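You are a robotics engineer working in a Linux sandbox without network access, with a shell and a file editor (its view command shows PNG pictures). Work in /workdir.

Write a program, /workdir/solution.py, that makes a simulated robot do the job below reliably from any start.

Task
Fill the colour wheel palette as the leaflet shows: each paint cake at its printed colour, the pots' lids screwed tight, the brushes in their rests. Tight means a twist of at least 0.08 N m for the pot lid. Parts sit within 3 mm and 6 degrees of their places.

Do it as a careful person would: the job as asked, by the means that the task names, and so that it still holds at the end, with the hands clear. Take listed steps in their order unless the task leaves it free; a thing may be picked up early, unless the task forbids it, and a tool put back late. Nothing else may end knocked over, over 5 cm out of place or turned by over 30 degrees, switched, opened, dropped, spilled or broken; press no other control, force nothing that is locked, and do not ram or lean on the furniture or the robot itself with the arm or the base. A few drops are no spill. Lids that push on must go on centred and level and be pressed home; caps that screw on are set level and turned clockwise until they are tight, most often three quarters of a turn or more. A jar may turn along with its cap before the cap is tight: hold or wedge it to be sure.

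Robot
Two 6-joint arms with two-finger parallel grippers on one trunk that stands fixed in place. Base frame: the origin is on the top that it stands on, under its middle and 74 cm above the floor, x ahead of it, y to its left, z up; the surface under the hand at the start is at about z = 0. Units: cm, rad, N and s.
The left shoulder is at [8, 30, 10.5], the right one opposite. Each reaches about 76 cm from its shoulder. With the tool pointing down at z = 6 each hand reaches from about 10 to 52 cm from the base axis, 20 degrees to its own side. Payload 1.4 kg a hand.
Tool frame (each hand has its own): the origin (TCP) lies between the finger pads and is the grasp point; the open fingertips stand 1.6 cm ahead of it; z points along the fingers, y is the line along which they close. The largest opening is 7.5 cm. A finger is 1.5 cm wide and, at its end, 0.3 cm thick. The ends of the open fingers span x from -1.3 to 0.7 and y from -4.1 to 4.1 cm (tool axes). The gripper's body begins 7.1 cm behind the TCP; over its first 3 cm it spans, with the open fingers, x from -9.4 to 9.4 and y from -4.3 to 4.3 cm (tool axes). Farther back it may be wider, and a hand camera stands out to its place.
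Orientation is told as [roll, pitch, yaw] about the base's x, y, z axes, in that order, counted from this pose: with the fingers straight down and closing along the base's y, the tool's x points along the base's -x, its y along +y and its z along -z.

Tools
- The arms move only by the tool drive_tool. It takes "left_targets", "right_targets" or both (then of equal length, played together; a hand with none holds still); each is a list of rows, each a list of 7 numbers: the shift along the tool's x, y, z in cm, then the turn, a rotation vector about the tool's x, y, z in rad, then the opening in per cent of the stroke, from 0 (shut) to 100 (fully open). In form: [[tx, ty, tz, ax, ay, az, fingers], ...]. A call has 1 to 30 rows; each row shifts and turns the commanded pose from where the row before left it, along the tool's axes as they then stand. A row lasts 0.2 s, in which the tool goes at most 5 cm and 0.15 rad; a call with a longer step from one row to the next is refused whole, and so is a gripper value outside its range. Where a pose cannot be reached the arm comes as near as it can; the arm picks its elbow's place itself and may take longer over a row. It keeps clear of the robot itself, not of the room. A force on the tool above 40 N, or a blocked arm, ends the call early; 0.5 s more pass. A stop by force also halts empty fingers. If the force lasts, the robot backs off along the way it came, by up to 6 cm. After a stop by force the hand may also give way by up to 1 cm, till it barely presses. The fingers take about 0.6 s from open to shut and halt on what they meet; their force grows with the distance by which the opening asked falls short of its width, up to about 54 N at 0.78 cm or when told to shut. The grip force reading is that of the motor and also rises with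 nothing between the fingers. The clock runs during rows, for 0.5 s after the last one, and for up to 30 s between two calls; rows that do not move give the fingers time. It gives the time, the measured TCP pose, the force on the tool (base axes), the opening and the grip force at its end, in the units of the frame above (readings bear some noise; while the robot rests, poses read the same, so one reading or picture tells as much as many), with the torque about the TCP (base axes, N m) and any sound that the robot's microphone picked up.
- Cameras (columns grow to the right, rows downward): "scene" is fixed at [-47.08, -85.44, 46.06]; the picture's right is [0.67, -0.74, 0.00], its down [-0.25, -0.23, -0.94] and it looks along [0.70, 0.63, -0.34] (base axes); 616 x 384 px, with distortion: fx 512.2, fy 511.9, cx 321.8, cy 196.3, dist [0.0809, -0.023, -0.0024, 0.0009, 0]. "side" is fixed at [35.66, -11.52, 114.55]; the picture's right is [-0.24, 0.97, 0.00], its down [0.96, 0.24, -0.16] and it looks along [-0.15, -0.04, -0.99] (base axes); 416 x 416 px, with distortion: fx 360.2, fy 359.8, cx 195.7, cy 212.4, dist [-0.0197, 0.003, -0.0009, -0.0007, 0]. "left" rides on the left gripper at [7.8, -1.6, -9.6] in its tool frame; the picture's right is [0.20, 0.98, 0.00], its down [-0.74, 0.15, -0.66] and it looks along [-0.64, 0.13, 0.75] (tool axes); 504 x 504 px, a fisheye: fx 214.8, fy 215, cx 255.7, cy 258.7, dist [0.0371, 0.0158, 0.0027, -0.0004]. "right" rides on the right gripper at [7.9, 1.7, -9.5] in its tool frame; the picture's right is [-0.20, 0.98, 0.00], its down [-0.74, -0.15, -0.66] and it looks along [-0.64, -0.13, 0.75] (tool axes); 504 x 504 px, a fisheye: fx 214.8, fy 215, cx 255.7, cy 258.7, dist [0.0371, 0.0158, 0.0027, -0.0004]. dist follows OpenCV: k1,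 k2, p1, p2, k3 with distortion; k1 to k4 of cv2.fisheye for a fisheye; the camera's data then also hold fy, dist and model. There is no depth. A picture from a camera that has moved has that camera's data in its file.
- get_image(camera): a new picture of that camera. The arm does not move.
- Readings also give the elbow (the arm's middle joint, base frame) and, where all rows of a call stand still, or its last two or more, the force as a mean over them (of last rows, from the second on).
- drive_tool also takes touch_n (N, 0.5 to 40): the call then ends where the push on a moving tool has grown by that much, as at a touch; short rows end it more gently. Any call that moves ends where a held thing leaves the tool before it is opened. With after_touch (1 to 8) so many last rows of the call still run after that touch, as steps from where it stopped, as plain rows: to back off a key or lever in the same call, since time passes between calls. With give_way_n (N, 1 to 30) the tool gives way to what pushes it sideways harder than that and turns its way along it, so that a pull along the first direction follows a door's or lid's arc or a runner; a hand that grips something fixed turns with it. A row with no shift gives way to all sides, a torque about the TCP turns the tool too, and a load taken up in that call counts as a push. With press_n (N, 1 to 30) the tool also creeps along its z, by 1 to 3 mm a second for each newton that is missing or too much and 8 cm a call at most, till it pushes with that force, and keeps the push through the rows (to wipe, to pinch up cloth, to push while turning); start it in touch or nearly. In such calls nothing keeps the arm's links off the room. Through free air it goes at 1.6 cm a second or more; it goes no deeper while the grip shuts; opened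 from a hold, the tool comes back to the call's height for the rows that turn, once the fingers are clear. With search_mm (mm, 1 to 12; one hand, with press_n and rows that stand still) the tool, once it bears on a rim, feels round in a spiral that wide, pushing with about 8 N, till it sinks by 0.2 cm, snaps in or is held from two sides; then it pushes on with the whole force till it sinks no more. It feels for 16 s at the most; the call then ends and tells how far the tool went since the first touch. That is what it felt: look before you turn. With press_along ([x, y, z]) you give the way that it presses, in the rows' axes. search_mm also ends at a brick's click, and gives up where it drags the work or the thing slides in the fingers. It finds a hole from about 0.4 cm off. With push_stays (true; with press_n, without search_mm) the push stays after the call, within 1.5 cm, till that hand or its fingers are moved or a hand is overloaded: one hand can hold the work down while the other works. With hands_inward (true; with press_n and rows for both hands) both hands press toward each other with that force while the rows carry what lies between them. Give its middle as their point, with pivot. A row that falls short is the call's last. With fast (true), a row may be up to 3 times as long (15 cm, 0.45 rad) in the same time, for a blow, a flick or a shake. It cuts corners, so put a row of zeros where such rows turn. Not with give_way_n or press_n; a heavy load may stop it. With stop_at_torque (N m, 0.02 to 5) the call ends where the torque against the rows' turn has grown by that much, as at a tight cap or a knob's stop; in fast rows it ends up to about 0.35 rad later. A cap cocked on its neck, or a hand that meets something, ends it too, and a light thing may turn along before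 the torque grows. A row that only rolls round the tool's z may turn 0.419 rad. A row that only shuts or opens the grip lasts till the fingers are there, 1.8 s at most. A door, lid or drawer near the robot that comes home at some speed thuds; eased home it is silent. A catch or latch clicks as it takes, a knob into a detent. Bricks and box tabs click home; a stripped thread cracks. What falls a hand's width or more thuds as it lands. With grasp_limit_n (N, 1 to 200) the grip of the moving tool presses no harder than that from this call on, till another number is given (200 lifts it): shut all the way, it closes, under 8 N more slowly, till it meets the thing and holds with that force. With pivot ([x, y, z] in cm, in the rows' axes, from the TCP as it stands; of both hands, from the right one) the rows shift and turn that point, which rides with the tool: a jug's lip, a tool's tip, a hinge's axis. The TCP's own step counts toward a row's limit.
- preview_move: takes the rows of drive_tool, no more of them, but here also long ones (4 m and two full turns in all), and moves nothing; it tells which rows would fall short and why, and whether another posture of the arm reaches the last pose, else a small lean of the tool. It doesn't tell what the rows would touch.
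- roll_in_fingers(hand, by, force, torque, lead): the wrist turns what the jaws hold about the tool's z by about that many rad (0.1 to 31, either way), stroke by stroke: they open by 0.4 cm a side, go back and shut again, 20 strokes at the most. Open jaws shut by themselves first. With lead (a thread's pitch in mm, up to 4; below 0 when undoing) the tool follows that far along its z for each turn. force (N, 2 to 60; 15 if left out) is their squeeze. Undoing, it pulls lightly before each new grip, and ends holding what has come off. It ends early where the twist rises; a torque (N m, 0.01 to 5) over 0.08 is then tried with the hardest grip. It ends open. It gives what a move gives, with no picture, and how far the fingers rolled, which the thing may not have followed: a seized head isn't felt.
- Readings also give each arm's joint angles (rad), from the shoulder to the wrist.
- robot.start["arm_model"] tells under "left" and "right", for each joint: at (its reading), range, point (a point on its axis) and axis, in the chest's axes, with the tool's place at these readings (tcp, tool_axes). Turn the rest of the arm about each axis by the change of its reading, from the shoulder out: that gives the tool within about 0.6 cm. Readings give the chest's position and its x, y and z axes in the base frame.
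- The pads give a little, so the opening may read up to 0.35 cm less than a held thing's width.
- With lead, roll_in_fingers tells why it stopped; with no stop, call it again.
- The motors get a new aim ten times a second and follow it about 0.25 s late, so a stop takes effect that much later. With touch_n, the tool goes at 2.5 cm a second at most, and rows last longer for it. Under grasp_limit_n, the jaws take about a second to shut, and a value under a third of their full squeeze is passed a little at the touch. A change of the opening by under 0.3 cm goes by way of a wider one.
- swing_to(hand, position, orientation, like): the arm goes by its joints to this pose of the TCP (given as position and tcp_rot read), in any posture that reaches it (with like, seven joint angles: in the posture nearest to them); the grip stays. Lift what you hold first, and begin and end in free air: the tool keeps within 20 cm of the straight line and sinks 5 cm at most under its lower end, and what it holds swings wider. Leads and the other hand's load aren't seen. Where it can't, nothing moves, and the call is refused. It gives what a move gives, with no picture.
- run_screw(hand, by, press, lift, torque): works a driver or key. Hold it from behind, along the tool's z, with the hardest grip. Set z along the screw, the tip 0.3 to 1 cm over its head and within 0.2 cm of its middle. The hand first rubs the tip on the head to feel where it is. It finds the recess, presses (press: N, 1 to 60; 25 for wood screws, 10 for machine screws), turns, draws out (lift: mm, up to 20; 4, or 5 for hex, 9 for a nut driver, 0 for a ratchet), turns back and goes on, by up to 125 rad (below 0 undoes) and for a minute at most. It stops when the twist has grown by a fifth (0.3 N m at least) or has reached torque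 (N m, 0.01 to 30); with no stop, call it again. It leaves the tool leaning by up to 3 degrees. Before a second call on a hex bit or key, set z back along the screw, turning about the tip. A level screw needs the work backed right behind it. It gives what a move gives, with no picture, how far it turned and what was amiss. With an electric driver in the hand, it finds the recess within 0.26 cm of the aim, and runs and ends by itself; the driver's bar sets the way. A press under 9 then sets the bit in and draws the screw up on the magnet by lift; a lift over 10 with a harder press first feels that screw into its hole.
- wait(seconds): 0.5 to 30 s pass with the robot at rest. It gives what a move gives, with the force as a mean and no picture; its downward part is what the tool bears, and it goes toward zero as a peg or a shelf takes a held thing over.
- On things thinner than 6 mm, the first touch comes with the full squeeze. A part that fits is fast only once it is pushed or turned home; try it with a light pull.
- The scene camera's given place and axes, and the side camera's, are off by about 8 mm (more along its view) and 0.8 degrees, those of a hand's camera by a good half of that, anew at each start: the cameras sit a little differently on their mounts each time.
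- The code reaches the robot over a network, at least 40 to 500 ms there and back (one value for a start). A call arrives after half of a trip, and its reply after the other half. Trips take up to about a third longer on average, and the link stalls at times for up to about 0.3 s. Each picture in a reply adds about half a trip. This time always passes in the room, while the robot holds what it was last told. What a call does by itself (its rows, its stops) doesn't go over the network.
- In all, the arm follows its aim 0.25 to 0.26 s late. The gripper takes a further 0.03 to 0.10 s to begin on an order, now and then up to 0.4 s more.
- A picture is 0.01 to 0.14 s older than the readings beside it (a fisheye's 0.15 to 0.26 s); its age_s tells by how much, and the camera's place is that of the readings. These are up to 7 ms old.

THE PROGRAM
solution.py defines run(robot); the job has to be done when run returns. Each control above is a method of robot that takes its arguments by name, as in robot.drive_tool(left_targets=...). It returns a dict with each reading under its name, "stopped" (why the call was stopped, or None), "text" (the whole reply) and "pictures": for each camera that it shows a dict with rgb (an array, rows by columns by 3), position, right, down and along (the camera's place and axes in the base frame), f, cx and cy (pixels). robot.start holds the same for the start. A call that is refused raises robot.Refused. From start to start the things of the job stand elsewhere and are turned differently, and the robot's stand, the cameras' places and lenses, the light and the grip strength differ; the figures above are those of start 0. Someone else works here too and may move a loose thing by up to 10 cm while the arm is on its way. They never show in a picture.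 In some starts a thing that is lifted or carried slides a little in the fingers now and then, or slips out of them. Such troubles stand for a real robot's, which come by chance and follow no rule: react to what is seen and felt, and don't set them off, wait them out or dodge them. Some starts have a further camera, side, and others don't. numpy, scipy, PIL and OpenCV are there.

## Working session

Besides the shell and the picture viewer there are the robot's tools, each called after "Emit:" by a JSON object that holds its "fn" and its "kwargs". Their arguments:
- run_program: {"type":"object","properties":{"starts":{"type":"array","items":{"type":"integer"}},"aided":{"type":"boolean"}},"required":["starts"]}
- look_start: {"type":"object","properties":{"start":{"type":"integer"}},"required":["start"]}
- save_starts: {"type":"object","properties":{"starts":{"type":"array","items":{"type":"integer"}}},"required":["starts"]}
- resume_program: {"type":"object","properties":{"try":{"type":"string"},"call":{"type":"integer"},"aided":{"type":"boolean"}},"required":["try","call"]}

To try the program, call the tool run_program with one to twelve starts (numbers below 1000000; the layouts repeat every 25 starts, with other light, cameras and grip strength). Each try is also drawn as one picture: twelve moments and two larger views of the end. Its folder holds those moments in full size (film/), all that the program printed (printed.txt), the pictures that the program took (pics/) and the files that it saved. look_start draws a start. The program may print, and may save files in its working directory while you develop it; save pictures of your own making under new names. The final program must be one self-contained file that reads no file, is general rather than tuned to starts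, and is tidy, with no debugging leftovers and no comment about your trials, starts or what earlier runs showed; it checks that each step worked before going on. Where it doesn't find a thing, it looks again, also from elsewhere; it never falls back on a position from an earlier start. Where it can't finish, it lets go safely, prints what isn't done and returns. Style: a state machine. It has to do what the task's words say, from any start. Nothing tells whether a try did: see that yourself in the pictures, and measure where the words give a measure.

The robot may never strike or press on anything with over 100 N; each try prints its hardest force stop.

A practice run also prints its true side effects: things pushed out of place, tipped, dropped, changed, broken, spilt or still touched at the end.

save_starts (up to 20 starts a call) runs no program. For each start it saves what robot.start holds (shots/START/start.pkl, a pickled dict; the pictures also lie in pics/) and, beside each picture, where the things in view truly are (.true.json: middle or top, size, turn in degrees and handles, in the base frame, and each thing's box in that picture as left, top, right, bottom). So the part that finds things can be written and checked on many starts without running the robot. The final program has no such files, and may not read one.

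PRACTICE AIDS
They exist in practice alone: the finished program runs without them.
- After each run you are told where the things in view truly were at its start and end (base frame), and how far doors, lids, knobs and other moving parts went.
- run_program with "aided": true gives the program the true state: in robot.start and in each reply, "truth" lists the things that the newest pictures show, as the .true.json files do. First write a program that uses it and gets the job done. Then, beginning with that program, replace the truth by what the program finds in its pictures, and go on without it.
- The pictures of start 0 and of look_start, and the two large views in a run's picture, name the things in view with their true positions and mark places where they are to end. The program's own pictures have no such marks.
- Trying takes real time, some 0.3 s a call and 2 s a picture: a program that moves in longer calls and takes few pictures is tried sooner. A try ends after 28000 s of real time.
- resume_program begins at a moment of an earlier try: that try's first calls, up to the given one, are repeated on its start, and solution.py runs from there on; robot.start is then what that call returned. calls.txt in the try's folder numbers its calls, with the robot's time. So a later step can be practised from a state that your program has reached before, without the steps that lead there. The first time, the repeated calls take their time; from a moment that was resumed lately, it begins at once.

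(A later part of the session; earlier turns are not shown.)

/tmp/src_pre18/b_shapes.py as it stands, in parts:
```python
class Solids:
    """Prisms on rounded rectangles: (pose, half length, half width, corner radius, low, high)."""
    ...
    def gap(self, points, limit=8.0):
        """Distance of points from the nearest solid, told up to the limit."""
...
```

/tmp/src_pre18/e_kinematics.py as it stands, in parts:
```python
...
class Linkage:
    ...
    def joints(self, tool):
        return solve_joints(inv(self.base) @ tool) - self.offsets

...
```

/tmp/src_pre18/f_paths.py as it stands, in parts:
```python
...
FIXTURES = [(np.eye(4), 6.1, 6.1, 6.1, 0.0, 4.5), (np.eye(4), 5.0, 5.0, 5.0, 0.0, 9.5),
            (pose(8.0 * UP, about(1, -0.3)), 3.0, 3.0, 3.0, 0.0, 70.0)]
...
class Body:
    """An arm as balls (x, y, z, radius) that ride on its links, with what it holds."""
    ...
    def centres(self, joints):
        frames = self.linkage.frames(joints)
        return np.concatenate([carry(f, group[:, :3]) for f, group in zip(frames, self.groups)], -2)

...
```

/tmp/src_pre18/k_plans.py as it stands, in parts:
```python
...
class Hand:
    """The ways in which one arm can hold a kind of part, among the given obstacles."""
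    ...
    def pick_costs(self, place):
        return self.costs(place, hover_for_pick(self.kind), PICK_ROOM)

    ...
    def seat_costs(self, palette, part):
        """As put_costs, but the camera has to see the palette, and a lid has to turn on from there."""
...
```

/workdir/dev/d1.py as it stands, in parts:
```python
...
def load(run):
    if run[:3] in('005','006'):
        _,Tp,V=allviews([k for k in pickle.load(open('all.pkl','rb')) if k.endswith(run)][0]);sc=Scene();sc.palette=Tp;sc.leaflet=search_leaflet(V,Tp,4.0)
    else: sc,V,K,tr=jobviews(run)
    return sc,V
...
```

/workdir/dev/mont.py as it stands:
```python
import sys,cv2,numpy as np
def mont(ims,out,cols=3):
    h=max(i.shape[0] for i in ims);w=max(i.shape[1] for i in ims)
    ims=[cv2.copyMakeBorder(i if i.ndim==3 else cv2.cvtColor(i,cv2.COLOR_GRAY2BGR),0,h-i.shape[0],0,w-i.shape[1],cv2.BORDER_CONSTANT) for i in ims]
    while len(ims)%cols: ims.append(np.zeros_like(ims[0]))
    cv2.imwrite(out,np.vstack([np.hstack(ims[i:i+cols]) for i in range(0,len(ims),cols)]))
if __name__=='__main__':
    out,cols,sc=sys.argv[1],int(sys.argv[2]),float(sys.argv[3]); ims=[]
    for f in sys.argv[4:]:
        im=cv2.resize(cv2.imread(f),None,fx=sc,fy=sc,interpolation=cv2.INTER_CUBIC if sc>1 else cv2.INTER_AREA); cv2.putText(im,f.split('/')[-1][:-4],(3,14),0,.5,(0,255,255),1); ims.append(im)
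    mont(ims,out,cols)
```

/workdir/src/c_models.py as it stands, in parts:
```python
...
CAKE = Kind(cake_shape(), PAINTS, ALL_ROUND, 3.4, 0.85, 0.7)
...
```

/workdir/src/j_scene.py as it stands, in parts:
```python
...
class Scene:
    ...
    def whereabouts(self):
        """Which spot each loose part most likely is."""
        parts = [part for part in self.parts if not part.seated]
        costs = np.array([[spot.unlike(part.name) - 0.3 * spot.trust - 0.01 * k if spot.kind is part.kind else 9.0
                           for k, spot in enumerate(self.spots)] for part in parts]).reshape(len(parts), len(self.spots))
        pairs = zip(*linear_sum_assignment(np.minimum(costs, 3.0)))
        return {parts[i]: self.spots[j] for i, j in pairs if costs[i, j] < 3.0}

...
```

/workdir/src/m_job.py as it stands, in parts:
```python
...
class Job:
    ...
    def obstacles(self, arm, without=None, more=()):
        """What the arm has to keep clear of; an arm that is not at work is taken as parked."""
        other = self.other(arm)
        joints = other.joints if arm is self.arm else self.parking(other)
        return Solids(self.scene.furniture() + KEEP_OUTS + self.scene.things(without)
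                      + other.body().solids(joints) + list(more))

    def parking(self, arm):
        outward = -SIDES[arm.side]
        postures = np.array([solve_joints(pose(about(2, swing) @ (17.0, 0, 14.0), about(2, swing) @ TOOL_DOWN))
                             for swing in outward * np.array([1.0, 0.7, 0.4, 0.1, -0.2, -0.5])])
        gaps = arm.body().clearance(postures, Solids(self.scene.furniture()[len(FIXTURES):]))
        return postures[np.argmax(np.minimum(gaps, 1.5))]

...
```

```bash
cd /workdir; cat src/d_vision.py; cat dev/hooks.py dev/drops.py dev/lib.py dev/p1.py dev/ed.py
```

```text
# ------------------------------------------------------------------ pictures

class View:
    """A picture of a hand's camera, with the poses of the camera and the tool."""

    def __init__(self, picture, side, linkage, joints, opening):
        self.side, self.joints, self.opening = side, joints, opening
        self.aim(linkage)
        self.focal = np.array([picture["f"], picture["fy"]], float)
        self.middle = np.array([picture["cx"], picture["cy"]], float)
        self.dist = np.asarray(picture["dist"], float)
        self.rgb = cv2.GaussianBlur(np.asarray(picture["rgb"], np.float32), (0, 0), 0.7)

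    def aim(self, linkage):
        self.tool = linkage.tool(self.joints)
        self.camera = self.tool @ linkage.mount

    @property
    def eye(self):
        return self.camera[:3, 3]

    def pixels(self, points):
        local = (points - self.eye) @ self.camera[:3, :3]
        off = np.hypot(local[..., 0], local[..., 1]) + 1e-9
        angle = np.minimum(np.arctan2(off, local[..., 2]), 1.6)
        bent = angle * np.polyval(np.r_[self.dist[::-1], 1.0], angle ** 2)
        return self.middle + self.focal * local[..., :2] * (bent / off)[..., None]

    def colours(self, pixels):
        listed = np.asarray(pixels, np.float32).reshape(-1, 2)
        padded = np.resize(listed, (math.ceil(len(listed) / 512) or 1, 512, 2))
        found = cv2.remap(self.rgb, padded, None, cv2.INTER_CUBIC)
        return np.maximum(found.reshape(-1, 3)[:len(listed)], 0).reshape(pixels.shape[:-1] + (3,))

    def shows(self, points, margin=0.15):
        """Which points lie in the picture and, unless no margin is given, not behind the hand."""
        framed, into_tool = in_frame(self.camera, points), inv(self.tool)
        if margin is None:
            return framed
        return framed & past_hand(carry(into_tool, self.eye), carry(into_tool, points), self.opening, margin)

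    def moved(self, change):
        """The same picture, with the camera's pose corrected."""
        view = copy.copy(self)
        view.tool, view.camera = change @ self.tool, change @ self.camera
        return view


def in_frame(camera, points):
    return unit(points - camera[:3, 3]) @ camera[:3, 2] > math.cos(1.05)


def past_hand(eye, points, opening, margin):
    """Which points the hand leaves in sight; all is given in the tool's frame."""
    rays, inner = points - eye, opening / 2 - margin
    shown = np.ones(points.shape[:-1], bool)
    for axis, level in ((0, FINGER_FRONT + margin), (1, inner), (1, -inner)):
        share = (level - eye[axis]) / np.where(rays[..., axis] == 0, 1e-9, rays[..., axis])
        x, y, z = np.moveaxis(eye + rays * share[..., None], -1, 0)
        finger = ((x < FINGER_FRONT + margin + 0.01) & (z < FINGER_END + margin)
                  & (x > np.interp(z, *FINGER_BACK) - margin) & (abs(y) > inner - 0.01)
                  & (abs(y) < inner + np.interp(z, *FINGER_THICK) + 2 * margin))
        body = (axis == 0) & (z < -4.0) & (abs(y) < 8.5)
        shown &= ~((finger | body) & (share > 0) & (share < 1))
    return shown


class Fit:
    """A pose found in a picture, with the share and number of its edges that the picture bears out.

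    merit also tells how strong and how near these edges are, and how likely the pose was.
    """

    def __init__(self, place, share=0.0, count=0.0, merit=0.0):
        self.place, self.share, self.count, self.merit = place, share, count, merit


def best_of(fits):
    return max(fits, key=lambda fit: fit.merit)


def edge_lines(view, place, rows):
    """Where model edges lie in a picture: pixels, inward normals, and how well the picture can show each."""
    points = carry(place, rows[:, 0])
    pixels = view.pixels(points)
    along, inward = [view.pixels(carry(place, rows[:, 0] + 0.02 * rows[:, k])) - pixels for k in (1, 2)]
    normal = unit(along)[..., ::-1] * (1, -1)
    width = (inward * normal).sum(-1) / 0.02
    weight = np.minimum(abs(width) / 2.0, 1.0) ** 2 * (1 - 0.6 * rows[:, 3, 2])
    return pixels, normal * np.sign(width)[..., None], weight


def edge_candidates(view, pixels, normal, looks, reach):
    """Steps in colour across each model edge: their distances, and how much they are like that edge."""
    sign, inside, outside = looks.T[..., None]
    offsets = np.arange(-reach - 3, reach + 3.1, 0.5)
    line = pixels[:, None] + offsets[:, None] * normal[:, None]
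    colour = sum(view.colours(line + s * normal[:, None, ::-1] * (1, -1)) for s in (-1.2, 0, 1.2)) / 3
    change = colour[:, 5:-3] - colour[:, 3:-5]
    lighter = change.mean(2)
    tint = 1.2 * inside * norm(change - lighter[..., None])
    step = np.hypot(lighter, tint)
    fitting = np.where(lighter * sign >= 0, 1.0, np.clip(3 * tint / (step + 1e-6) - 0.8, 0.15, 1.0) * inside)
    before, here, after = step[:, :-2], step[:, 1:-1], step[:, 2:]
    contrast = here / (colour[:, 5:-5].mean(2) / 2 + colour.mean((1, 2))[:, None] / 2 + 20) * (1.7 - 0.7 * (inside - outside))
    peak = (here > before) & (here >= after) & (contrast > 0.02)
    distance = offsets[5:-5] + 0.25 * (before - after) / np.minimum(before - 2 * here + after, -1e-6)
    strength = peak * np.minimum(contrast / 0.11, 1.0) * fitting[:, 1:-1]
    if inside.any():
        own = unit(np.median(colour[inside[:, 0] > 0, -4:], axis=(0, 1)) + 10)
        alike = np.exp(-(norm(unit(colour + 10) - own) / 0.2) ** 2)
        strength *= (0.25 + 0.75 * alike[:, 9:-1]) ** inside * alike[:, 1:-9] ** (2 * outside)
    return np.where(peak, distance, 0.0), strength


def edge_evidence(view, shape, place, blockers, reach, margin):
    """For each edge in sight: how its pixel moves with the pose, its weight, and the steps in colour near it."""
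    rows = shape.edges(carry(inv(place), view.eye))
    points = carry(place, rows[:, 0])
    shown = view.shows(points, margin)
    if blockers is not None:
        shown &= ~blockers.hide(view.eye, points)
    if shown.sum() < 10:
        return None
    rows, points = rows[shown], points[shown]
    pixels, normal, weight = edge_lines(view, place, rows)
    slope = np.stack([((view.pixels(points + 0.01 * axis) - pixels) * normal).sum(1) / 0.01
                      for axis in place[:3, :3].T], 1)
    return (np.c_[slope, np.cross(rows[:, 0], slope)], weight,
            *edge_candidates(view, pixels, normal, rows[:, 3], math.ceil(reach)))


def fit_shape(views, shape, start, slack, blockers=None, reach=6.0, prior=None, margin=0.15):
    """Move a shape from its start till its edges lie on those of one or more pictures.

    slack tells how far it may well be off the prior pose, along and about its own axes.
    """
    prior = start if prior is None else prior
    stiffness = np.diag(1.0 / np.square(slack))
    place, scales = start, [reach * 0.6 ** k for k in range(6) if reach * 0.6 ** k > 2.2] + [2.0, 2.0]
    for scale in scales:
        evidence = [edge_evidence(view, shape, place, blockers, scale, margin) for view in np.atleast_1d(views)]
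        if not any(evidence):
            return Fit(start)
        jacobian, weight, distance, strength = map(np.concatenate, zip(*filter(None, evidence)))
        astray, step = between(prior, place), np.zeros(6)
        for width in scale * np.array([0.7, 0.55, 0.45, 0.4]):
            left = distance - (jacobian @ step)[:, None]
            liking = strength * np.exp(-0.5 * (left / width) ** 2)
            best = liking.argmax(1), np.arange(len(left))
            left, liking = left.T[best], liking.T[best]
            weighted = jacobian.T * liking * weight / width ** 2
            hessian = weighted @ jacobian + stiffness
            step += np.linalg.solve(hessian, weighted @ left - stiffness @ (astray + step))
        place = nudged(place, step)
    good = weight @ ((abs(left) < 0.9) & (liking > 0.05))
    unlikely = np.square(between(prior, place) / slack).sum()
    return Fit(place, good / (weight.sum() + 1e-6), good, (weight @ liking - 0.3 * unlikely) / (weight.sum() + 5))


def edge_steps(view, shape, starts, blockers=None, margin=0.15):
    """For many like poses: the step in colour across each edge, how well it shows, and its pixel."""
    middle = starts[len(starts) // 2]
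    rows = shape.edges(carry(inv(middle), view.eye))
    if blockers is not None:
        rows = rows[~blockers.hide(view.eye, carry(middle, rows[:, 0]))]
    rows = rows[::max(1, len(rows) // 200)]
    pixels, normal, weight = edge_lines(view, starts, rows)
    inside, outside = view.colours(pixels + 1.3 * normal), view.colours(pixels - 1.3 * normal)
    change = (inside - outside) / ((inside + outside).mean(-1, keepdims=True) / 2 + 20)
    step = np.clip(np.where(rows[:, 3, 1], norm(change) / 2, change.mean(-1)) / 0.15, -0.5, 1)
    return step, weight * view.shows(carry(starts, rows[:, 0]), margin), pixels


def likeliest(views, shape, starts, blockers=None, keep=3, margin=0.15):
    """Of many like poses, those few that lay a shape's edges on the strongest steps in colour."""
    steps = [edge_steps(view, shape, starts, blockers, margin) for view in np.atleast_1d(views)]
    step, shown, pixels = [np.concatenate(part, 1) for part in zip(*steps)]
    score = (step * shown).sum(1) / (shown.sum(1) + 0.2 * shown.shape[1] + 1)
    chosen = []
    for k in np.argsort(-score):
        if all(norm(pixels[k] - pixels[j]).sum() > 3 * shown.shape[1] for j in chosen):
            chosen.append(k)
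            if len(chosen) == keep:
                break
    return starts[chosen]


def best_fit(views, shape, starts, slack, blockers=None, reach=6.0, keep=3, prior=None, margin=0.15):
    return best_of(fit_shape(views, shape, start, slack, blockers, reach, prior, margin)
                   for start in likeliest(views, shape, starts, blockers, keep, margin))


def spread_round(place, **ranges):
    """Poses on a grid about a pose: x, y, z, yaw and so on, each as (farthest, step) in its axes."""
    axes = []
    for name in ("x", "y", "z", "roll", "pitch", "yaw"):
        farthest, step = ranges.get(name, (0, 1))
        axes.append(step * np.arange(-round(farthest / step), round(farthest / step) + 1))
    grid = np.array(list(itertools.product(*axes)), float)
    return place @ pose(grid[:, :3], turn(grid[:, 3:]))



import pickle as _pk, time as _tm, traceback as _tb, copy as _cp
class Logged:
    def __init__(s,r): s._r=r; s.log=[]; s.start=r.start; s.Refused=r.Refused; s.n=0; s.t=0; s.log.append(('start',{},s._cl(r.start)))
    def _cl(s,r): return {k:(v if k!='pictures' else {c:{a:b for a,b in p.items() if a!='rgb'} for c,p in v.items()}) for k,v in r.items()}
    def __getattr__(s,n):
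        f=getattr(s._r,n)
        def g(**kw):
            t=_tm.time(); r=f(**kw); s.n+=1; s.t=r.get('time_s',s.t); s.log.append((n,kw,s._cl(r)|{'real':_tm.time()-t,'at':t,'n':s.n})); return r
        return g
def _snap(job):
    def pl(x):
        if isinstance(x,Kind): return ('kind',[k for k in 'CAKE DISH SPONGE BRUSH POT LID'.split() if globals()[k] is x][0])
        if isinstance(x,Arm): return ('arm',x.side)
        return x
    ob=lambda o:None if o is None else {k:(_cp.deepcopy(pl(v)) if k!='under' else None) for k,v in o.__dict__.items()}
    sc=job.scene
    return dict(palette=sc.palette,leaflet=sc.leaflet,stand=sc.stand,cleared=list(sc.cleared),parts=[ob(p) for p in sc.parts],spots=[ob(s) for s in sc.spots],
        arms={s:{k:_cp.deepcopy(pl(v)) for k,v in a.__dict__.items() if k not in('robot','nominal','linkage')}|dict(lens=a.linkage.lens,errors=a.linkage.errors) for s,a in job.arms.items()},
        arm=job.arm.side,part=None if job.part is None else sc.parts.index(job.part),spot=ob(job.spot),spot_i=sc.spots.index(job.spot) if job.spot in sc.spots else None,move=ob(job.move),local=job.palette,taken=job.taken,misses=job.misses,looks=job.looks,
        points=job.points if _snap.first else None,unseen=None if job.unseen is None else job.unseen.astype('f2'))
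_snap.first=True
_STATES='find_palette calibrate find_leaflet take_stock search choose_part reach grasp carry align insert release set_down check screw recover finish rethink inspect regain_palette'.split()+globals().get('_MORE',[])
def run(robot):
    robot=Logged(robot);job=Job(robot);t=_tm.time();tr=open('trace.txt','w')
    def T(*a): print(robot.n,round(robot.t),*a,file=tr,flush=True)
    globals()['_T']=T
    np.set_printoptions(precision=3,suppress=True,linewidth=200)
    for name in _STATES:
        def wrap(name=name,f=getattr(job,name)):
            robot.log.append(('state',dict(name=name,n=robot.n,snap=_snap(job)),None));_snap.first=job.points is None
            T(name,job.part and job.part.name,job.arm.side)
            try: r=f()
            except Exception as e: T('   !!',repr(e));raise
            if name=='choose_part' and r==job.reach: T('   plan',job.part.name,job.move.arm.side,'final',job.move.final,'cost',round(job.move.cost,1),'pitch',round(math.degrees(math.asin((flat(0,0,0,-job.move.way)@job.move.grip)[0,2]))),job.spot.middle)
            if name=='grasp': T('   opening',job.arm.opening,between(inv(job.move.grip),job.arm.hold))
            return r
        setattr(job,name,wrap)
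    look=Arm.look
    def lk(arm):
        v=look(arm);robot.log.append(('view',dict(side=arm.side,joints=arm.joints,opening=arm.opening,hold=_cp.deepcopy(arm.hold) if arm.kind else None,n=robot.n),None));return v
    Arm.look=lk
    drive=Arm.drive
    def dr(arm,rows,**k):
        q0=arm.joints
        try: return drive(arm,rows,**k)
        finally: robot.log.append(('note',dict(side=arm.side,q0=q0,q=arm.joints,aim=arm.aim,sense=arm.sense,leads=arm.leads.copy(),n=robot.n),None))
    Arm.drive=dr
    settle=Arm.settle
    def st(arm,goal,point,*a,**k):
        b=between(goal,arm.tool@point);n=robot.n;settle(arm,goal,point,*a,**k);T('   settle',b[:3],'->',between(goal,arm.tool@point),robot.n-n)
    Arm.settle=st
    tl=job.turn_lid
    def turn_lid(*a):
        r=tl(*a);T('   turned',round(r,1),job.arm.twist);return r
    job.turn_lid=turn_lid
    sl,sp,ex=job.see_load,job.see_palette,job.examine
    def see_load(view):
        h=job.taken;r=sl(view);T('   load',r,between(h,job.arm.hold));return r
    def see_palette(view,*a):
        p=job.scene.palette;r=sp(view,*a);T('   palette',None if r is None else between(p,r),'' if job.arm.kind is None or r is None else between(r@job.part.seat@job.move.turn,view.tool@job.arm.hold));return r
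    def examine(part):
        r=ex(part);T('   verdict',part.name,'%.2f %.2f'%(r[0].share,r[0].merit),r[2],r[1] and ('%.2f'%r[1].merit,between(part.seat,r[1].place)));return r
    job.see_load,job.see_palette,job.examine=see_load,see_palette,examine
    try:
        if '_prepare' in globals(): _prepare(job)
        job.run()
    except Exception: _tb.print_exc()
    finally:
        _pk.dump(robot.log,open('log.pkl','wb'))
        print('real',round(_tm.time()-t),'cpu',round(_tm.process_time()),'calls',robot.n,'pics',sum(n=='get_image' for n,_,_ in robot.log))


def _prepare(job):
    "dev only: let parts fall on the way, and take pictures of them"
    import os
    tr=[t for t in job.robot.start.get('truth',[]) if 'palette' in t['name']]
    if not tr or not any(norm(np.subtract(tr[0]['centre'][:2],c))<.3 for c in _DROP): return
    rng=np.random.default_rng(int(tr[0]['centre'][0]*10));carry0=job.carry;odd=rng.integers(2)
    def dropping():
        arm,part=job.arm,job.part;k=job.scene.parts.index(part)
        if not job.move.final or (k%2==odd and part.kind is CAKE) or part is job.scene.parts[16] or part is job.scene.parts[17]: 
            if part is not job.scene.parts[17] or odd: return carry0()
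        drive=arm.drive
        def dr(rows,**kw):
            del arm.drive;n=int(len(rows)*rng.uniform(.3,.85));arm.open_to(arm.width+1.2);arm.kind=None
            arm.drive([r if i<n else r[:6]+[arm.fingers] for i,r in enumerate(rows)][:n+4])
        arm.drive=dr;kind=arm.kind
        try: carry0()
        except Setback: pass
        arm.kind=None;arm.aim,arm.adrift=arm.joints,True;arm.rise(2.0);at=arm.tool[:3,3]*(1,1,0)+UP;eyes=[];part.setbacks=99
        job.robot.log.append(('state',dict(name='dropped',n=job.robot.n,snap=_snap(job)),None));_T('dropped',part.name,at)
        for _ in range(3):
            v=job.look_at(at+outline(7,7,7,3.)[0],eyes);eyes.append(v.eye)
        t=[t for n,kw,r in job.robot.log[-30:] if n=='get_image' for t in r.get('truth',[]) if t['name'].startswith(dict(dish='mixing',pot='water').get(part.name,part.name))]
        if t and kind is not POT:
            _T('   lies',t[-1]['centre'],t[-1]['tilt']);job.scene.spots.append(Spot(kind,flat(*t[-1]['centre'])@flat(0,0,-.6),np.array([5.,5,5]),.05,True))
        return job.choose_part
    job.carry=dropping
import sys,glob,pickle,json,time; sys.path.insert(0,'/workdir/dev')
for _f in sorted(glob.glob('/workdir/src/[a-z]_*.py')): exec(compile(open(_f).read(),_f,'exec'))
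import geo
from mont import mont
from xlib import rpy
np.set_printoptions(linewidth=200,suppress=True,precision=3)
def draw(v,items,box=None,s=2,gam=.8):
    x0,y0,x1,y1=box or (0,0,504,340)
    im=cv2.resize((255*(np.clip(v.rgb,0,255)[max(y0,0):y1,max(x0,0):x1,::-1]/255)**gam).astype('u1'),None,fx=s,fy=s,interpolation=cv2.INTER_CUBIC)
    for sh,T in items:
        P=carry(T,sh.edges(carry(inv(T),v.eye))[:,0])
        for u in v.pixels(P): cv2.circle(im,tuple(((u-[max(x0,0),max(y0,0)]+.5)*s-.5).round().astype(int).tolist()),1 if s>=2 else 0,(0,0,255),-1)
    return im
def around(v,p,r=45):
    u=v.pixels(np.array(p,float)).astype(int); return (u[0]-r,u[1]-r,u[0]+r,u[1]+r)
def rawviews(run):
    L=pickle.load(open(run+'/log.pkl','rb'));fs=[f for f in sorted(glob.glob(run+'/pics/*.png')) if '/000_' not in f];out=[];last=L[0][2];K={s:Linkage(s) for s in SIDES}
    for n,kw,r in L:
        if n in('drive_tool','wait','roll_in_fingers'): last=r
        if n=='get_image':
            p=geo.load(fs[len(out)]);s=kw['camera']
            v=View(p,s,K[s],K[s].joints(reading_pose(last,s)),last[s+'_opening']);v.read=last;v.pic=p;v.file=fs[len(out)];out.append(v)
    return L[0][2],out,K
def allviews(run):
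    tr,Tp,L=pickle.load(open('/workdir/dev/all.pkl','rb'))[run];out=[]
    for d in L: v=View.__new__(View);v.__dict__.update(d);out.append(v)
    return tr,Tp,out
def look(v,p,half=4.5,n=400,gam=.7,items=(),raw=True):
    p=np.array(p,float);z=unit(p-v.eye);x=unit(np.cross(z,UP));y=np.cross(z,x);g=np.linspace(-half,half,n)
    uv=v.pixels(p+g[None,:,None]*x+g[:,None,None]*y).astype('f4')
    im=cv2.remap(np.asarray(v.pic['rgb'],'f4') if raw else v.rgb,uv,None,cv2.INTER_LANCZOS4);im=(255*(np.clip(im,0,255)[...,::-1]/255)**gam).astype('u1').copy()
    for sh,T in items:
        P=carry(T,sh.edges(carry(inv(T),v.eye))[:,0] if hasattr(sh,'edges') else sh)-v.eye;P=P*(norm(p-v.eye)/(P@z))[:,None]
        for a,b in zip(P@x,P@y): cv2.circle(im,(int(round((a+half)/2/half*(n-1))),int(round((b+half)/2/half*(n-1)))),1,(0,0,255),-1)
    return im
def save(ims,cols=4): mont(ims,'/workdir/v/a.png',cols)
def ortho(v,T,x0,x1,y0,y1,z,s=40,gam=.7,grid=1):
    a,b=np.meshgrid(np.arange(x0,x1,1/s),np.arange(y1,y0,-1/s));P=carry(T,np.stack([a,b,a*0+z],-1))
    im=cv2.remap(np.asarray(v.pic['rgb'],'f4'),v.pixels(P).astype('f4'),None,cv2.INTER_LANCZOS4);im=(255*(np.clip(im,0,255)[...,::-1]/255)**gam).astype('u1').copy()
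    if grid:
        for x in range(math.ceil(x0),math.ceil(x1),grid):
            cv2.putText(im,str(x),(int((x-x0)*s)-6,12),0,.4,(0,0,255),1)
            for y in range(math.ceil(y0),math.ceil(y1),grid): cv2.circle(im,(int((x-x0)*s),int((y1-y)*s)),1,(0,0,255),-1)
        for y in range(math.ceil(y0),math.ceil(y1),grid): cv2.putText(im,str(y),(0,int((y1-y)*s)+4),0,.4,(0,0,255),1)
    return im
def jobviews(run):
    run='/workdir/runs/'+run;st,V,K=rawviews(run);J=pickle.load(open(run+'/job.pkl','rb'))
    for s in K: K[s].lens=J['link'][s][0];K[s].set_errors(J['link'][s][1])
    for v in V: v.aim(K[v.side])
    sc=Scene();sc.palette=J['palette'];sc.leaflet=J['leaflet']
    L=pickle.load(open(run+'/log.pkl','rb'));tr={}
    for n,kw,r in L:
        for t in (r or {}).get('truth',[]): tr[t['name'],tuple(t['centre'])]=t
    return sc,V,K,list(tr.values())
class Run:
    """a logged run: views (aimed by the calibration of the next state snapshot), snapshots, notes"""
    def __init__(s,name):
        s.dir=glob.glob('/workdir/runs/'+name+'*')[0];s.L=L=pickle.load(open(s.dir+'/log.pkl','rb'))
        fs=[f for f in sorted(glob.glob(s.dir+'/pics/*.png'),key=lambda f:int(f.split('/')[-1].split('_')[0])) if '/000_' not in f];s.states=[kw for n,kw,r in L if n=='state'];s.notes=[kw for n,kw,r in L if n=='note']
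        s.V=[];st=None;last=None;s.calls={r['n']:(n,kw,r) for n,kw,r in L if r and 'n' in r};s.fs=fs
        for n,kw,r in L:
            if n=='state': st=kw
            if n=='get_image': last=r
            if n=='view': s.V.append(dict(kw,state=st,file=fs[len(s.V)],truth=last.get('truth',[]),t=last.get('time_s')))
        s.byn={v['n']:k for k,v in enumerate(s.V)}
    def link(s,side,snap=None):
        a=(snap or s.states[-1]['snap'])['arms'][side];K=Linkage(side);K.lens=a['lens'];K.set_errors(a['errors']);return K
    def view(s,k):
        d=s.V[k];p=geo.load(d['file']);v=View(p,d['side'],s.link(d['side']),d['joints'],d['opening']);v.pic=p;v.d=d;v.hold=d['hold'];v.snap=d['state']['snap'];return v
    def at(s,n): return s.view(s.byn[n])
    def scene(s,snap):
        sc=Scene();sc.palette,sc.leaflet,sc.stand,sc.cleared=snap['palette'],snap['leaflet'],snap['stand'],list(snap['cleared'])
        for p,d in zip(sc.parts,snap['parts']): p.__dict__.update({k:v for k,v in d.items() if k not in('kind','under')})
        for d in snap['spots']: o=Spot.__new__(Spot);o.__dict__.update(d);o.kind=globals()[d['kind'][1]];sc.spots.append(o)
        return sc
def after(R,n):
    "the snapshot of the first state that begins after call n"
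    return next(s['snap'] for s in R.states if s['n']>=n)
def closeup(R,n,half=5,overlay=True,size=500,slack=None):
    v=R.at(n);sn=v.snap;sc=R.scene(sn);p=sc.parts[sn['part']];items=[]
    f=follow_palette(v,sc.palette,Solids(sc.seated()+([] if v.hold is None else p.kind.shape.solids_at(v.tool@v.hold))));P=f.place if f else sc.palette
    nx=after(R,n)['arms'][v.side]
    T=v.tool@nx['hold'] if v.hold is not None else P@p.seat@sn['move']['turn']
    if v.hold is not None: T=fit_shape(v,p.kind.shape,T,slack or [.2,.2,.2,.03,.03,.03]).place
    if overlay: items=[(PALETTE,P),(p.kind.shape,T)]
    im=look(v,carry(T,p.kind.middle),half,size,items=items);cv2.putText(im,'%d %s'%(n,p.name),(5,18),0,.6,(0,255,255),2);return im
def events(run,pat):
    "call numbers of trace lines that match"
    return [int(l.split()[0]) for l in open(glob.glob('/workdir/runs/'+run+'*')[0]+'/trace.txt') if re.search(pat,l)]
TN=dict(dish='mixing dish',pot='water pot')
def truepal(tr):
    t=next((t for t in tr if 'palette' in t['name']),None)
    return None if t is None else flat(*t['centre'][:2],0,math.radians(t['yaw']))
def truepart(tr,name,near):
    c=[t for t in tr if t['name']==TN.get(name,name+' paint cake')]
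    return min(c,key=lambda t:norm(np.array(t['centre'])-near)) if c else None
def inserts(R):
    "(view index, snapshot at insert, went in?)"
    out=[]
    for a,b in zip(R.states,R.states[1:]):
        if a['name']=='insert': out.append((R.byn[a['n']],a['snap'],b['name']!='recover'))
    return out
def heldpic(R,n,half=3.4,size=380,overlay=True):
    v=R.at(n);sn=after(R,n);sc=R.scene(v.snap);p=sc.parts[v.snap['part']];T=v.tool@sn['arms'][v.side]['hold']
    im=look(v,carry(T,p.kind.middle)-.3*UP,half,size,items=[(p.kind.shape,T),(PALETTE,sn['local'])] if overlay else [])
    cv2.putText(im,'%s %d'%(R.dir[-3:],n),(5,18),0,.6,(0,255,255),2);return im
def reading_pose(reply, side):
    roll, pitch, yaw = reply[side + "_tcp_rot"]
    return pose(reply[side + "_position"], about(2, yaw) @ about(1, pitch) @ about(0, roll) @ TOOL_DOWN)
from lib import *
from multiprocessing import Pool
import sys
class R:
    start=pickle.load(open('/workdir/shots/0/start.pkl','rb'))
DET={r[0].split('start')[1]:r for r in pickle.load(open('det.pkl','rb'))[::-1]}
def mk(i):
    job=Job(R);sc=job.scene;tr=geo.truth(i)
    for t in tr:
        n=t['name'].split()[0];P=flat(*t['centre'][:2],0,math.radians(t['yaw']))
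        if n=='colour': sc.palette=P;sc.leaflet=behind_palette(P)@flat(0,3.5)
        else:
            k,n={'mixing':(DISH,'dish'),'water':(POT,'pot')}.get(n,(CAKE,n));sc.spots.append(Spot(k,P,np.array(k.colours[n]),.1))
    if str(i) in DET:
        _,parts,pal,leaf,stand=DET[str(i)];T=sc.palette@inv(pal);sc.leaflet=sc.leaflet if leaf is None else T@leaf;sc.stand=None if stand is None else T@stand
        for n,P in parts:
            k=dict(brush=BRUSH,sponge=SPONGE,lid=LID).get(n)
            if k: sc.spots.append(Spot(k,T@P,np.array(k.colours[n]),.1))
    return job
def one(i):
    job=mk(i);sc=job.scene;out=[];t=time.time()
    for a in job.arms.values(): a.joints=job.parking(a)
    for part in sc.parts:
        spot=sc.whereabouts().get(part)
        if spot is None: part.seated=True;continue
        txt=part.name[:3]+':'
        for k in range(3):
            hands=[Hand(a,part.kind,job.obstacles(a,spot)) for a in job.arms.values()]
            m=plan_move(sc,hands,part,spot,job.arm);job.arm=m.arm
            txt+='%s%d(%.1f)'%(m.arm.side[0].upper(),round(math.degrees(math.asin((flat(0,0,0,-m.way)@m.grip)[0,2]))),m.cost)
            if m.final or m.cost==np.inf: break
            spot.place=m.goal
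        out.append(txt);sc.cleared.append(spot.middle);sc.spots.remove(spot);part.seated=True
    print(i,round(time.time()-t),' '.join(out),flush=True)
if __name__=='__main__':
    Pool(2).map(one,[int(a) for a in sys.argv[1:]],1)
def sub(f,a,b):
    f='/workdir/src/'+f;s=open(f).read();assert s.count(a)==1,(f,s.count(a),a);open(f,'w').write(s.replace(a,b))
def cut(f,a,b,new):
    "replace from the start of a up to the start of b"
    f='/workdir/src/'+f;s=open(f).read();assert s.count(a)==1,(f,s.count(a),a);i=s.index(a);j=len(s) if b is None else s.index(b,i+1);open(f,'w').write(s[:i]+new+s[j:])
```

```bash
cd /workdir; grep -n "barred\|shunned" -A4 src/e_kinematics.py | head -60; grep -n "^def \|^class \|    def " src/h_finding.py; sed -n 1,36p src/h_finding.py; grep -n "purple" runs/017_start115/trace.txt | head -20; grep -n "out of reach" runs/017_start115/calls.txt | cut -c1-400 | head
```

```text
48:        self.barred, self.shunned = [], []
49-        self.set_errors(np.zeros(len(self.DOUBT)))
50-
51-    def set_errors(self, errors):
52-        """Offsets of the joints, of the foot, and of the camera's bearing."""
--
67:        """How far the joints are from a stop, the arm's own axis or a barred posture; below zero if out of reach."""
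68-        leans = np.cumsum(joints[..., 1:4], -1) + (0.0, FOREARM_BEND, 0.0)
69-        outward = np.sin(leans) @ (UPPER_ARM, FOREARM, WRIST) + SHOULDER[0]
70-        stops = np.minimum(joints - self.low, self.high - joints).min(-1)
71:        for posture in self.barred:
72-            stops = np.minimum(stops, (norm((joints - posture) * JOINT_WEIGHTS) - 2.5) / 20.0)
73-        return np.nan_to_num(np.minimum(stops, (outward - 4.0) / 20.0), nan=-1.0)
74-
75-    def dislike(self, joints):
--
77:        return sum((np.exp(-(norm((joints - posture) * JOINT_WEIGHTS) / 6.0) ** 2) for posture in self.shunned),
78-                   np.zeros(joints.shape[:-1]))
79-
80-
81-class Sighting:
5:class Overhead:
10:    def __init__(self, view, height, coarsest=0.3):
21:    def usable(view, points, coarsest):
24:    def offsets(self, reach):
30:    def match(field, pattern):
37:    def peaks(self, score, least, apart, most):
44:def grain(eye, points):
54:def is_palette(fit):
58:def search_palette(view, blockers=None):
78:def follow_palette(view, place, blockers=None):
88:def behind_palette(palette):
94:def search_leaflet(views, palette, farthest):


# ------------------------------------------------------------------ finding the palette and the leaflet

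class Overhead:
    """A picture redrawn as from above, for things at one height."""

    STEP = 0.2

    def __init__(self, view, height, coarsest=0.3):
        steps = np.arange(-50, 50, self.STEP)
        rough = view.eye * (1, 1, 0) + np.stack(np.meshgrid(steps[::10], steps[::10], [height]), -1)[:, :, 0]
        seen = rough[self.usable(view, rough, coarsest)]
        low, high = (seen.min(0) - 3, seen.max(0) + 3) if len(seen) else (view.eye - 6, view.eye + 6)
        axes = [np.arange(low[k], high[k], self.STEP) for k in (0, 1)]
        self.points = np.stack(np.meshgrid(*axes, [height]), -1)[:, :, 0]
        self.shown = self.usable(view, self.points, coarsest)
        self.rgb = cv2.remap(view.rgb, view.pixels(self.points).astype(np.float32), None, cv2.INTER_LINEAR)

    @staticmethod
    def usable(view, points, coarsest):
        return view.shows(points) & (grain(view.eye, points) < coarsest)

    def offsets(self, reach):
        """A square of offsets as complex numbers, to draw a pattern on."""
        steps = self.STEP * np.arange(-round(reach / self.STEP), round(reach / self.STEP) + 1)
        return steps + 1j * steps[:, None]

    @staticmethod
    def match(field, pattern):
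        """The mean of a complex field times a pattern, round each point."""
        pattern = pattern / abs(pattern).sum()
        (a, b), (c, d) = [[cv2.filter2D(part.astype(np.float32), -1, piece.astype(np.float32))
                           for piece in (pattern.real, pattern.imag)] for part in (field.real, field.imag)]
        return a - d + 1j * (b + c)

261:380 544    plan purple right final True cost 2.9 pitch -10 [ 3.514 11.63   0.9  ]
262:380 544 reach purple right
264:382 547 recover purple right
265:383 548 choose_part purple right
266:383 548    plan purple right final True cost 3.2 pitch 10 [ 3.514 11.63   0.9  ]
267:383 548 reach purple right
268:388 558 grasp purple right
271:395 571 recover purple right
272:396 573 choose_part purple right
273:396 573    plan purple right final True cost 3.3 pitch 20 [ 3.437 11.537  0.9  ]
274:396 573 reach purple right
275:400 576 choose_part purple right
276:400 576    plan purple right final True cost 3.3 pitch 10 [ 3.12  10.067  0.9  ]
277:400 576 reach purple right
278:405 588 grasp purple right
281:411 598 recover purple right
282:412 600 choose_part purple right
283:412 600    plan purple right final True cost 3.5 pitch -20 [ 3.095 10.083  0.9  ]
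284:412 600 reach purple right
285:415 604 grasp purple right
```

```bash
cd /workdir; sed -n 255,300p runs/017_start115/trace.txt | cut -c1-220; sed -n 378,416p runs/017_start115/calls.txt | cut -c1-200
```

```text
367 528    opening 3.42 [-0.141  0.     0.055  0.    -0.     0.   ]
367 528 carry blue right
369 531    !! Setback('it slipped out of the fingers')
370 532 dropped blue [ 24.781 -10.468   1.   ]
380 544    lies [21.6, -0.1, 0.9] 0
380 544 choose_part blue right
380 544    plan purple right final True cost 2.9 pitch -10 [ 3.514 11.63   0.9  ]
380 544 reach purple right
382 547    !! Setback('the right arm fell short: out of reach')
382 547 recover purple right
383 548 choose_part purple right
383 548    plan purple right final True cost 3.2 pitch 10 [ 3.514 11.63   0.9  ]
383 548 reach purple right
388 558 grasp purple right
392 566    settle [-0.906 -1.247 -0.816] -> [-0.261 -0.339 -0.734  0.028 -0.024  0.143] 3
395 571    !! Setback('the fingers did not get hold of it')
395 571 recover purple right
396 573 choose_part purple right
396 573    plan purple right final True cost 3.3 pitch 20 [ 3.437 11.537  0.9  ]
396 573 reach purple right
400 576 choose_part purple right
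400 576    plan purple right final True cost 3.3 pitch 10 [ 3.12  10.067  0.9  ]
400 576 reach purple right
405 588 grasp purple right
409 595    settle [-0.505  0.855 -0.77 ] -> [ 0.556  0.426 -0.202  0.     0.029  0.079] 3
411 598    !! Setback('the fingers did not get hold of it')
411 598 recover purple right
412 600 choose_part purple right
412 600    plan purple right final True cost 3.5 pitch -20 [ 3.095 10.083  0.9  ]
412 600 reach purple right
415 604 grasp purple right
417 609    settle [-0.135  1.001  0.485] -> [-0.071 -0.093 -0.08  -0.003 -0.007 -0.   ] 1
419 612    !! Setback('the fingers did not get hold of it')
419 612 recover purple right
420 614 choose_part purple right
420 614    plan purple right final True cost 4.0 pitch -20 [1.983 9.81  0.9  ]
420 614 reach purple right
423 617    !! Setback('it is no longer where it was seen')
423 617 recover purple right
424 620 choose_part purple right
424 620 search None right
427 624 choose_part None right
427 624 search None right
430 629 choose_part None right
430 629 search None right
433 636 choose_part None right
378 541.1 s preview_move
379 543.6 s drive_tool
380 543.7 s get_image
381 544.0 s preview_move
382 547.0 s drive_tool
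383 548.4 s drive_tool
384 549.3 s swing_to
385 549.9 s preview_move
386 556.5 s drive_tool
387 558.3 s drive_tool
388 558.5 s get_image
389 561.4 s drive_tool
390 562.8 s drive_tool
391 564.0 s drive_tool
392 565.5 s drive_tool
393 567.9 s drive_tool
394 570.4 s drive_tool
395 571.4 s drive_tool
396 572.8 s drive_tool
397 573.8 s swing_to
398 573.9 s preview_move
399 576.5 s drive_tool
400 576.6 s get_image
401 578.1 s preview_move
402 579.0 s preview_move
403 585.6 s drive_tool
404 587.8 s drive_tool
405 587.9 s get_image
406 590.8 s drive_tool
407 592.2 s drive_tool
408 593.4 s drive_tool
409 594.6 s drive_tool
410 597.1 s drive_tool
411 598.4 s drive_tool
412 599.8 s drive_tool
413 600.1 s preview_move
414 604.3 s drive_tool
415 604.4 s get_image
416 607.6 s drive_tool
```

```bash
cd /workdir/dev; cat > t40.py <<'E'
from lib import *
job=__import__('p1').mk(15)
import glob
fs=sorted(glob.glob('/workdir/runs/017_start115/pics/*_right.png'),key=lambda f:int(f.split('/')[-1].split('_')[0]))
print(len(fs),fs[-1])
# layout 15: the costs of purple for both hands, and the nearest ball to the trunk
sc=job.scene
for a in job.arms.values(): a.joints=job.parking(a)
part=sc.parts[7];spot=sc.whereabouts()[part];print(spot.middle,sc.palette[:3,3])
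for a in job.arms.values():
    h=Hand(a,CAKE,job.obstacles(a,spot));c=h.pick_costs(spot.place);print(a.side,c.min(1).round(1),h.seat_costs(sc.palette,part).min(1).round(1))
    for g in (7,1,2):
        k=c[g].argmin();T=spot.place@CAKE.turns[k]@h.grips[g];q=a.linkage.joints(T);B=Body(a.linkage,4.7);C=B.centres(q);G=Solids(FIXTURES[:3]).gap(C)-B.radii;i=np.argsort(G)[:3];print(g,q,[(int(j),C[j].round(1).tolist(),B.radii[j].round(1),G[j].round(1)) for j in i])
E
python t40.py 2>&1 | cut -c1-330
```

```text
148 /workdir/runs/017_start115/pics/781_right.png
[ 4.  11.3  0.9] [ 28.5 -23.    0. ]
right [0.7 0.6 0.7 0.9 1.1 1.5 2.2 0.6 0.7 1.5] [2.5 2.3 2.5 3.2 4.  4.8 5.6 2.4 2.6 3.2]
7 [ 1.439  0.582  1.511  1.051 -0.175  1.561] [(3, [8.2, -13.6, 32.5], np.float64(5.8), np.float64(2.2)), (89, [4.3, 8.2, 5.3], np.float64(0.7), np.float64(2.6)), (97, [4.8, 7.9, 6.4], np.float64(0.9), np.float64(2.7))]
1 [1.591 0.589 1.438 1.049 0.162 1.184] [(3, [5.7, -13.3, 32.4], np.float64(5.8), np.float64(2.2)), (19, [4.6, 8.7, 10.0], np.float64(2.3), np.float64(2.6)), (89, [4.6, 8.3, 5.3], np.float64(0.7), np.float64(2.8))]
2 [ 1.582  0.484  1.607  0.833 -0.274 -0.884] [(21, [4.0, 8.0, 9.9], np.float64(2.3), np.float64(1.7)), (101, [3.2, 7.4, 7.8], np.float64(1.2), np.float64(1.9)), (85, [3.2, 8.1, 5.2], np.float64(0.7), np.float64(2.0))]
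left [0.6 0.7 0.8 1.  1.3 1.8 2.6 0.5 0.6 0.9] [inf inf 2.7 3.  3.6 4.4 5.1 3.3 3.2 3.6]
7 [-1.331 -0.092  2.367  0.956  0.15  -1.028] [(3, [5.9, 30.3, 36.7], np.float64(5.8), np.float64(2.2)), (89, [3.8, 8.2, 5.3], np.float64(0.7), np.float64(2.4)), (97, [4.2, 7.8, 6.4], np.float64(0.9), np.float64(2.4))]
1 [-1.617 -0.262  2.436  0.895 -0.159 -1.14 ] [(11, [4.8, 3.3, 20.3], np.float64(4.0), np.float64(1.8)), (104, [4.0, 7.3, 8.4], np.float64(1.2), np.float64(2.1)), (3, [6.2, 34.8, 35.9], np.float64(5.8), np.float64(2.2))]
2 [-1.574 -0.276  2.444  0.953  0.349  1.512] [(98, [-0.9, 7.5, 10.3], np.float64(1.2), np.float64(1.4)), (99, [1.4, 7.6, 9.5], np.float64(1.2), np.float64(1.5)), (90, [0.1, 7.8, 8.5], np.float64(0.9), np.float64(1.9))]
```

```bash
cd /workdir/dev; cat > t41.py <<'E'
from lib import *
import os
for d in sorted(glob.glob('/workdir/runs/01[3-7]_*')):
    if not os.path.exists(d+'/log.pkl'): continue
    try: L=pickle.load(open(d+'/log.pkl','rb'))
    except Exception: continue
    st=None;g=None;ng=0
    for n,kw,r in L:
        if n=='state': st=kw
        if n=='drive_tool':
            s='left' if 'left_targets' in kw else 'right'
            if 'grasp_limit_n' in kw and st and st['name']=='grasp': g=r;ng+=1
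            if r['stopped'] and 'force' not in r['stopped'].lower() and g:
                print(d[-12:],r['n'],st['name'],st['snap'].get('part'),'grasp#',ng,'dt %.1f'%(r['time_s']-g['time_s']),np.round(g[s+'_position'],1),np.round(r[s+'_position'],1),r['stopped'][:70])
E
python t41.py 2>&1 | cut -c1-250
```

```text
015_start119 344 screw 18 grasp# 3 dt 209.5 [ 37.2 -44.8   1.7] [ 46.3 -28.9   7.4] stopped in row 3 (right hand): the held thing left the tool; the comma
016_start101 257 carry 5 grasp# 7 dt 6.8 [36.8 -6.   3.7] [38.  -5.8  5.9] stopped in row 5 (left hand): the held thing left the tool; the comman
016_start101 532 release 9 grasp# 14 dt 19.9 [23.9 12.9  2.8] [ 29.7 -23.1   4.1] stopped in row 4 (right hand): the held thing left the tool; the comma
016_start102 686 carry 15 grasp# 24 dt 3.9 [ 20.  -34.1   2.4] [ 23.  -26.    6.6] stopped in row 7 (right hand): the held thing left the tool; the comma
016_start103 453 release 8 grasp# 15 dt 21.1 [ 7.3 -7.5  2.6] [27.6 -8.8  5.9] stopped in row 4 (right hand): the held thing left the tool; the comma
016_start103 794 carry 17 grasp# 30 dt 3.2 [ 40.6 -56.    3.6] [ 40.7 -56.    8.3] stopped in row 1 (right hand): the held thing left the tool; the comma
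016_start105 395 release 1 grasp# 10 dt 29.8 [ 14.2 -16.3   2.4] [ 37.4 -13.2   5.2] stopped in row 4 (right hand): the held thing left the tool; the comma
016_start105 933 carry 7 grasp# 29 dt 30.7 [28.6 -6.2  4.4] [12.4  6.5  9.6] stopped in row 11 (left hand): the held thing left the tool; the comma
016_start105 1055 carry 8 grasp# 32 dt 4.6 [36.9 10.6  3.1] [29.2  2.2  5.8] stopped in row 10 (left hand): the held thing left the tool; the comma
016_start107 600 grasp 11 grasp# 24 dt 0.0 [43.3 -5.2  4.7] [43.3 -5.2  4.7] stopped in row 1 (right hand): the held thing left the tool; the comma
016_start111 750 grasp 11 grasp# 26 dt 1.7 [33.8  8.   3.5] [33.8  7.7  5.6] stopped in row 4 (left hand): the held thing left the tool; the comman
016_start120 1122 grasp 10 grasp# 30 dt 0.0 [19.  -8.7  4.8] [19.  -8.7  4.8] stopped in row 2 (left hand): the held thing left the tool; the comman
016_start120 1131 grasp 10 grasp# 31 dt 0.0 [19.7 -8.1  4.7] [19.7 -8.1  4.7] stopped in row 2 (left hand): the held thing left the tool; the comman
016_start120 1228 grasp 10 grasp# 37 dt 0.0 [19.1 -9.   5. ] [19.1 -9.   5. ] stopped in row 1 (left hand): the held thing left the tool; the comman
017_start123 170 carry 2 grasp# 3 dt 4.0 [23.1 15.   3.8] [24.8  8.2 12.1] stopped in row 8 (right hand): the held thing left the tool; the comma
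```

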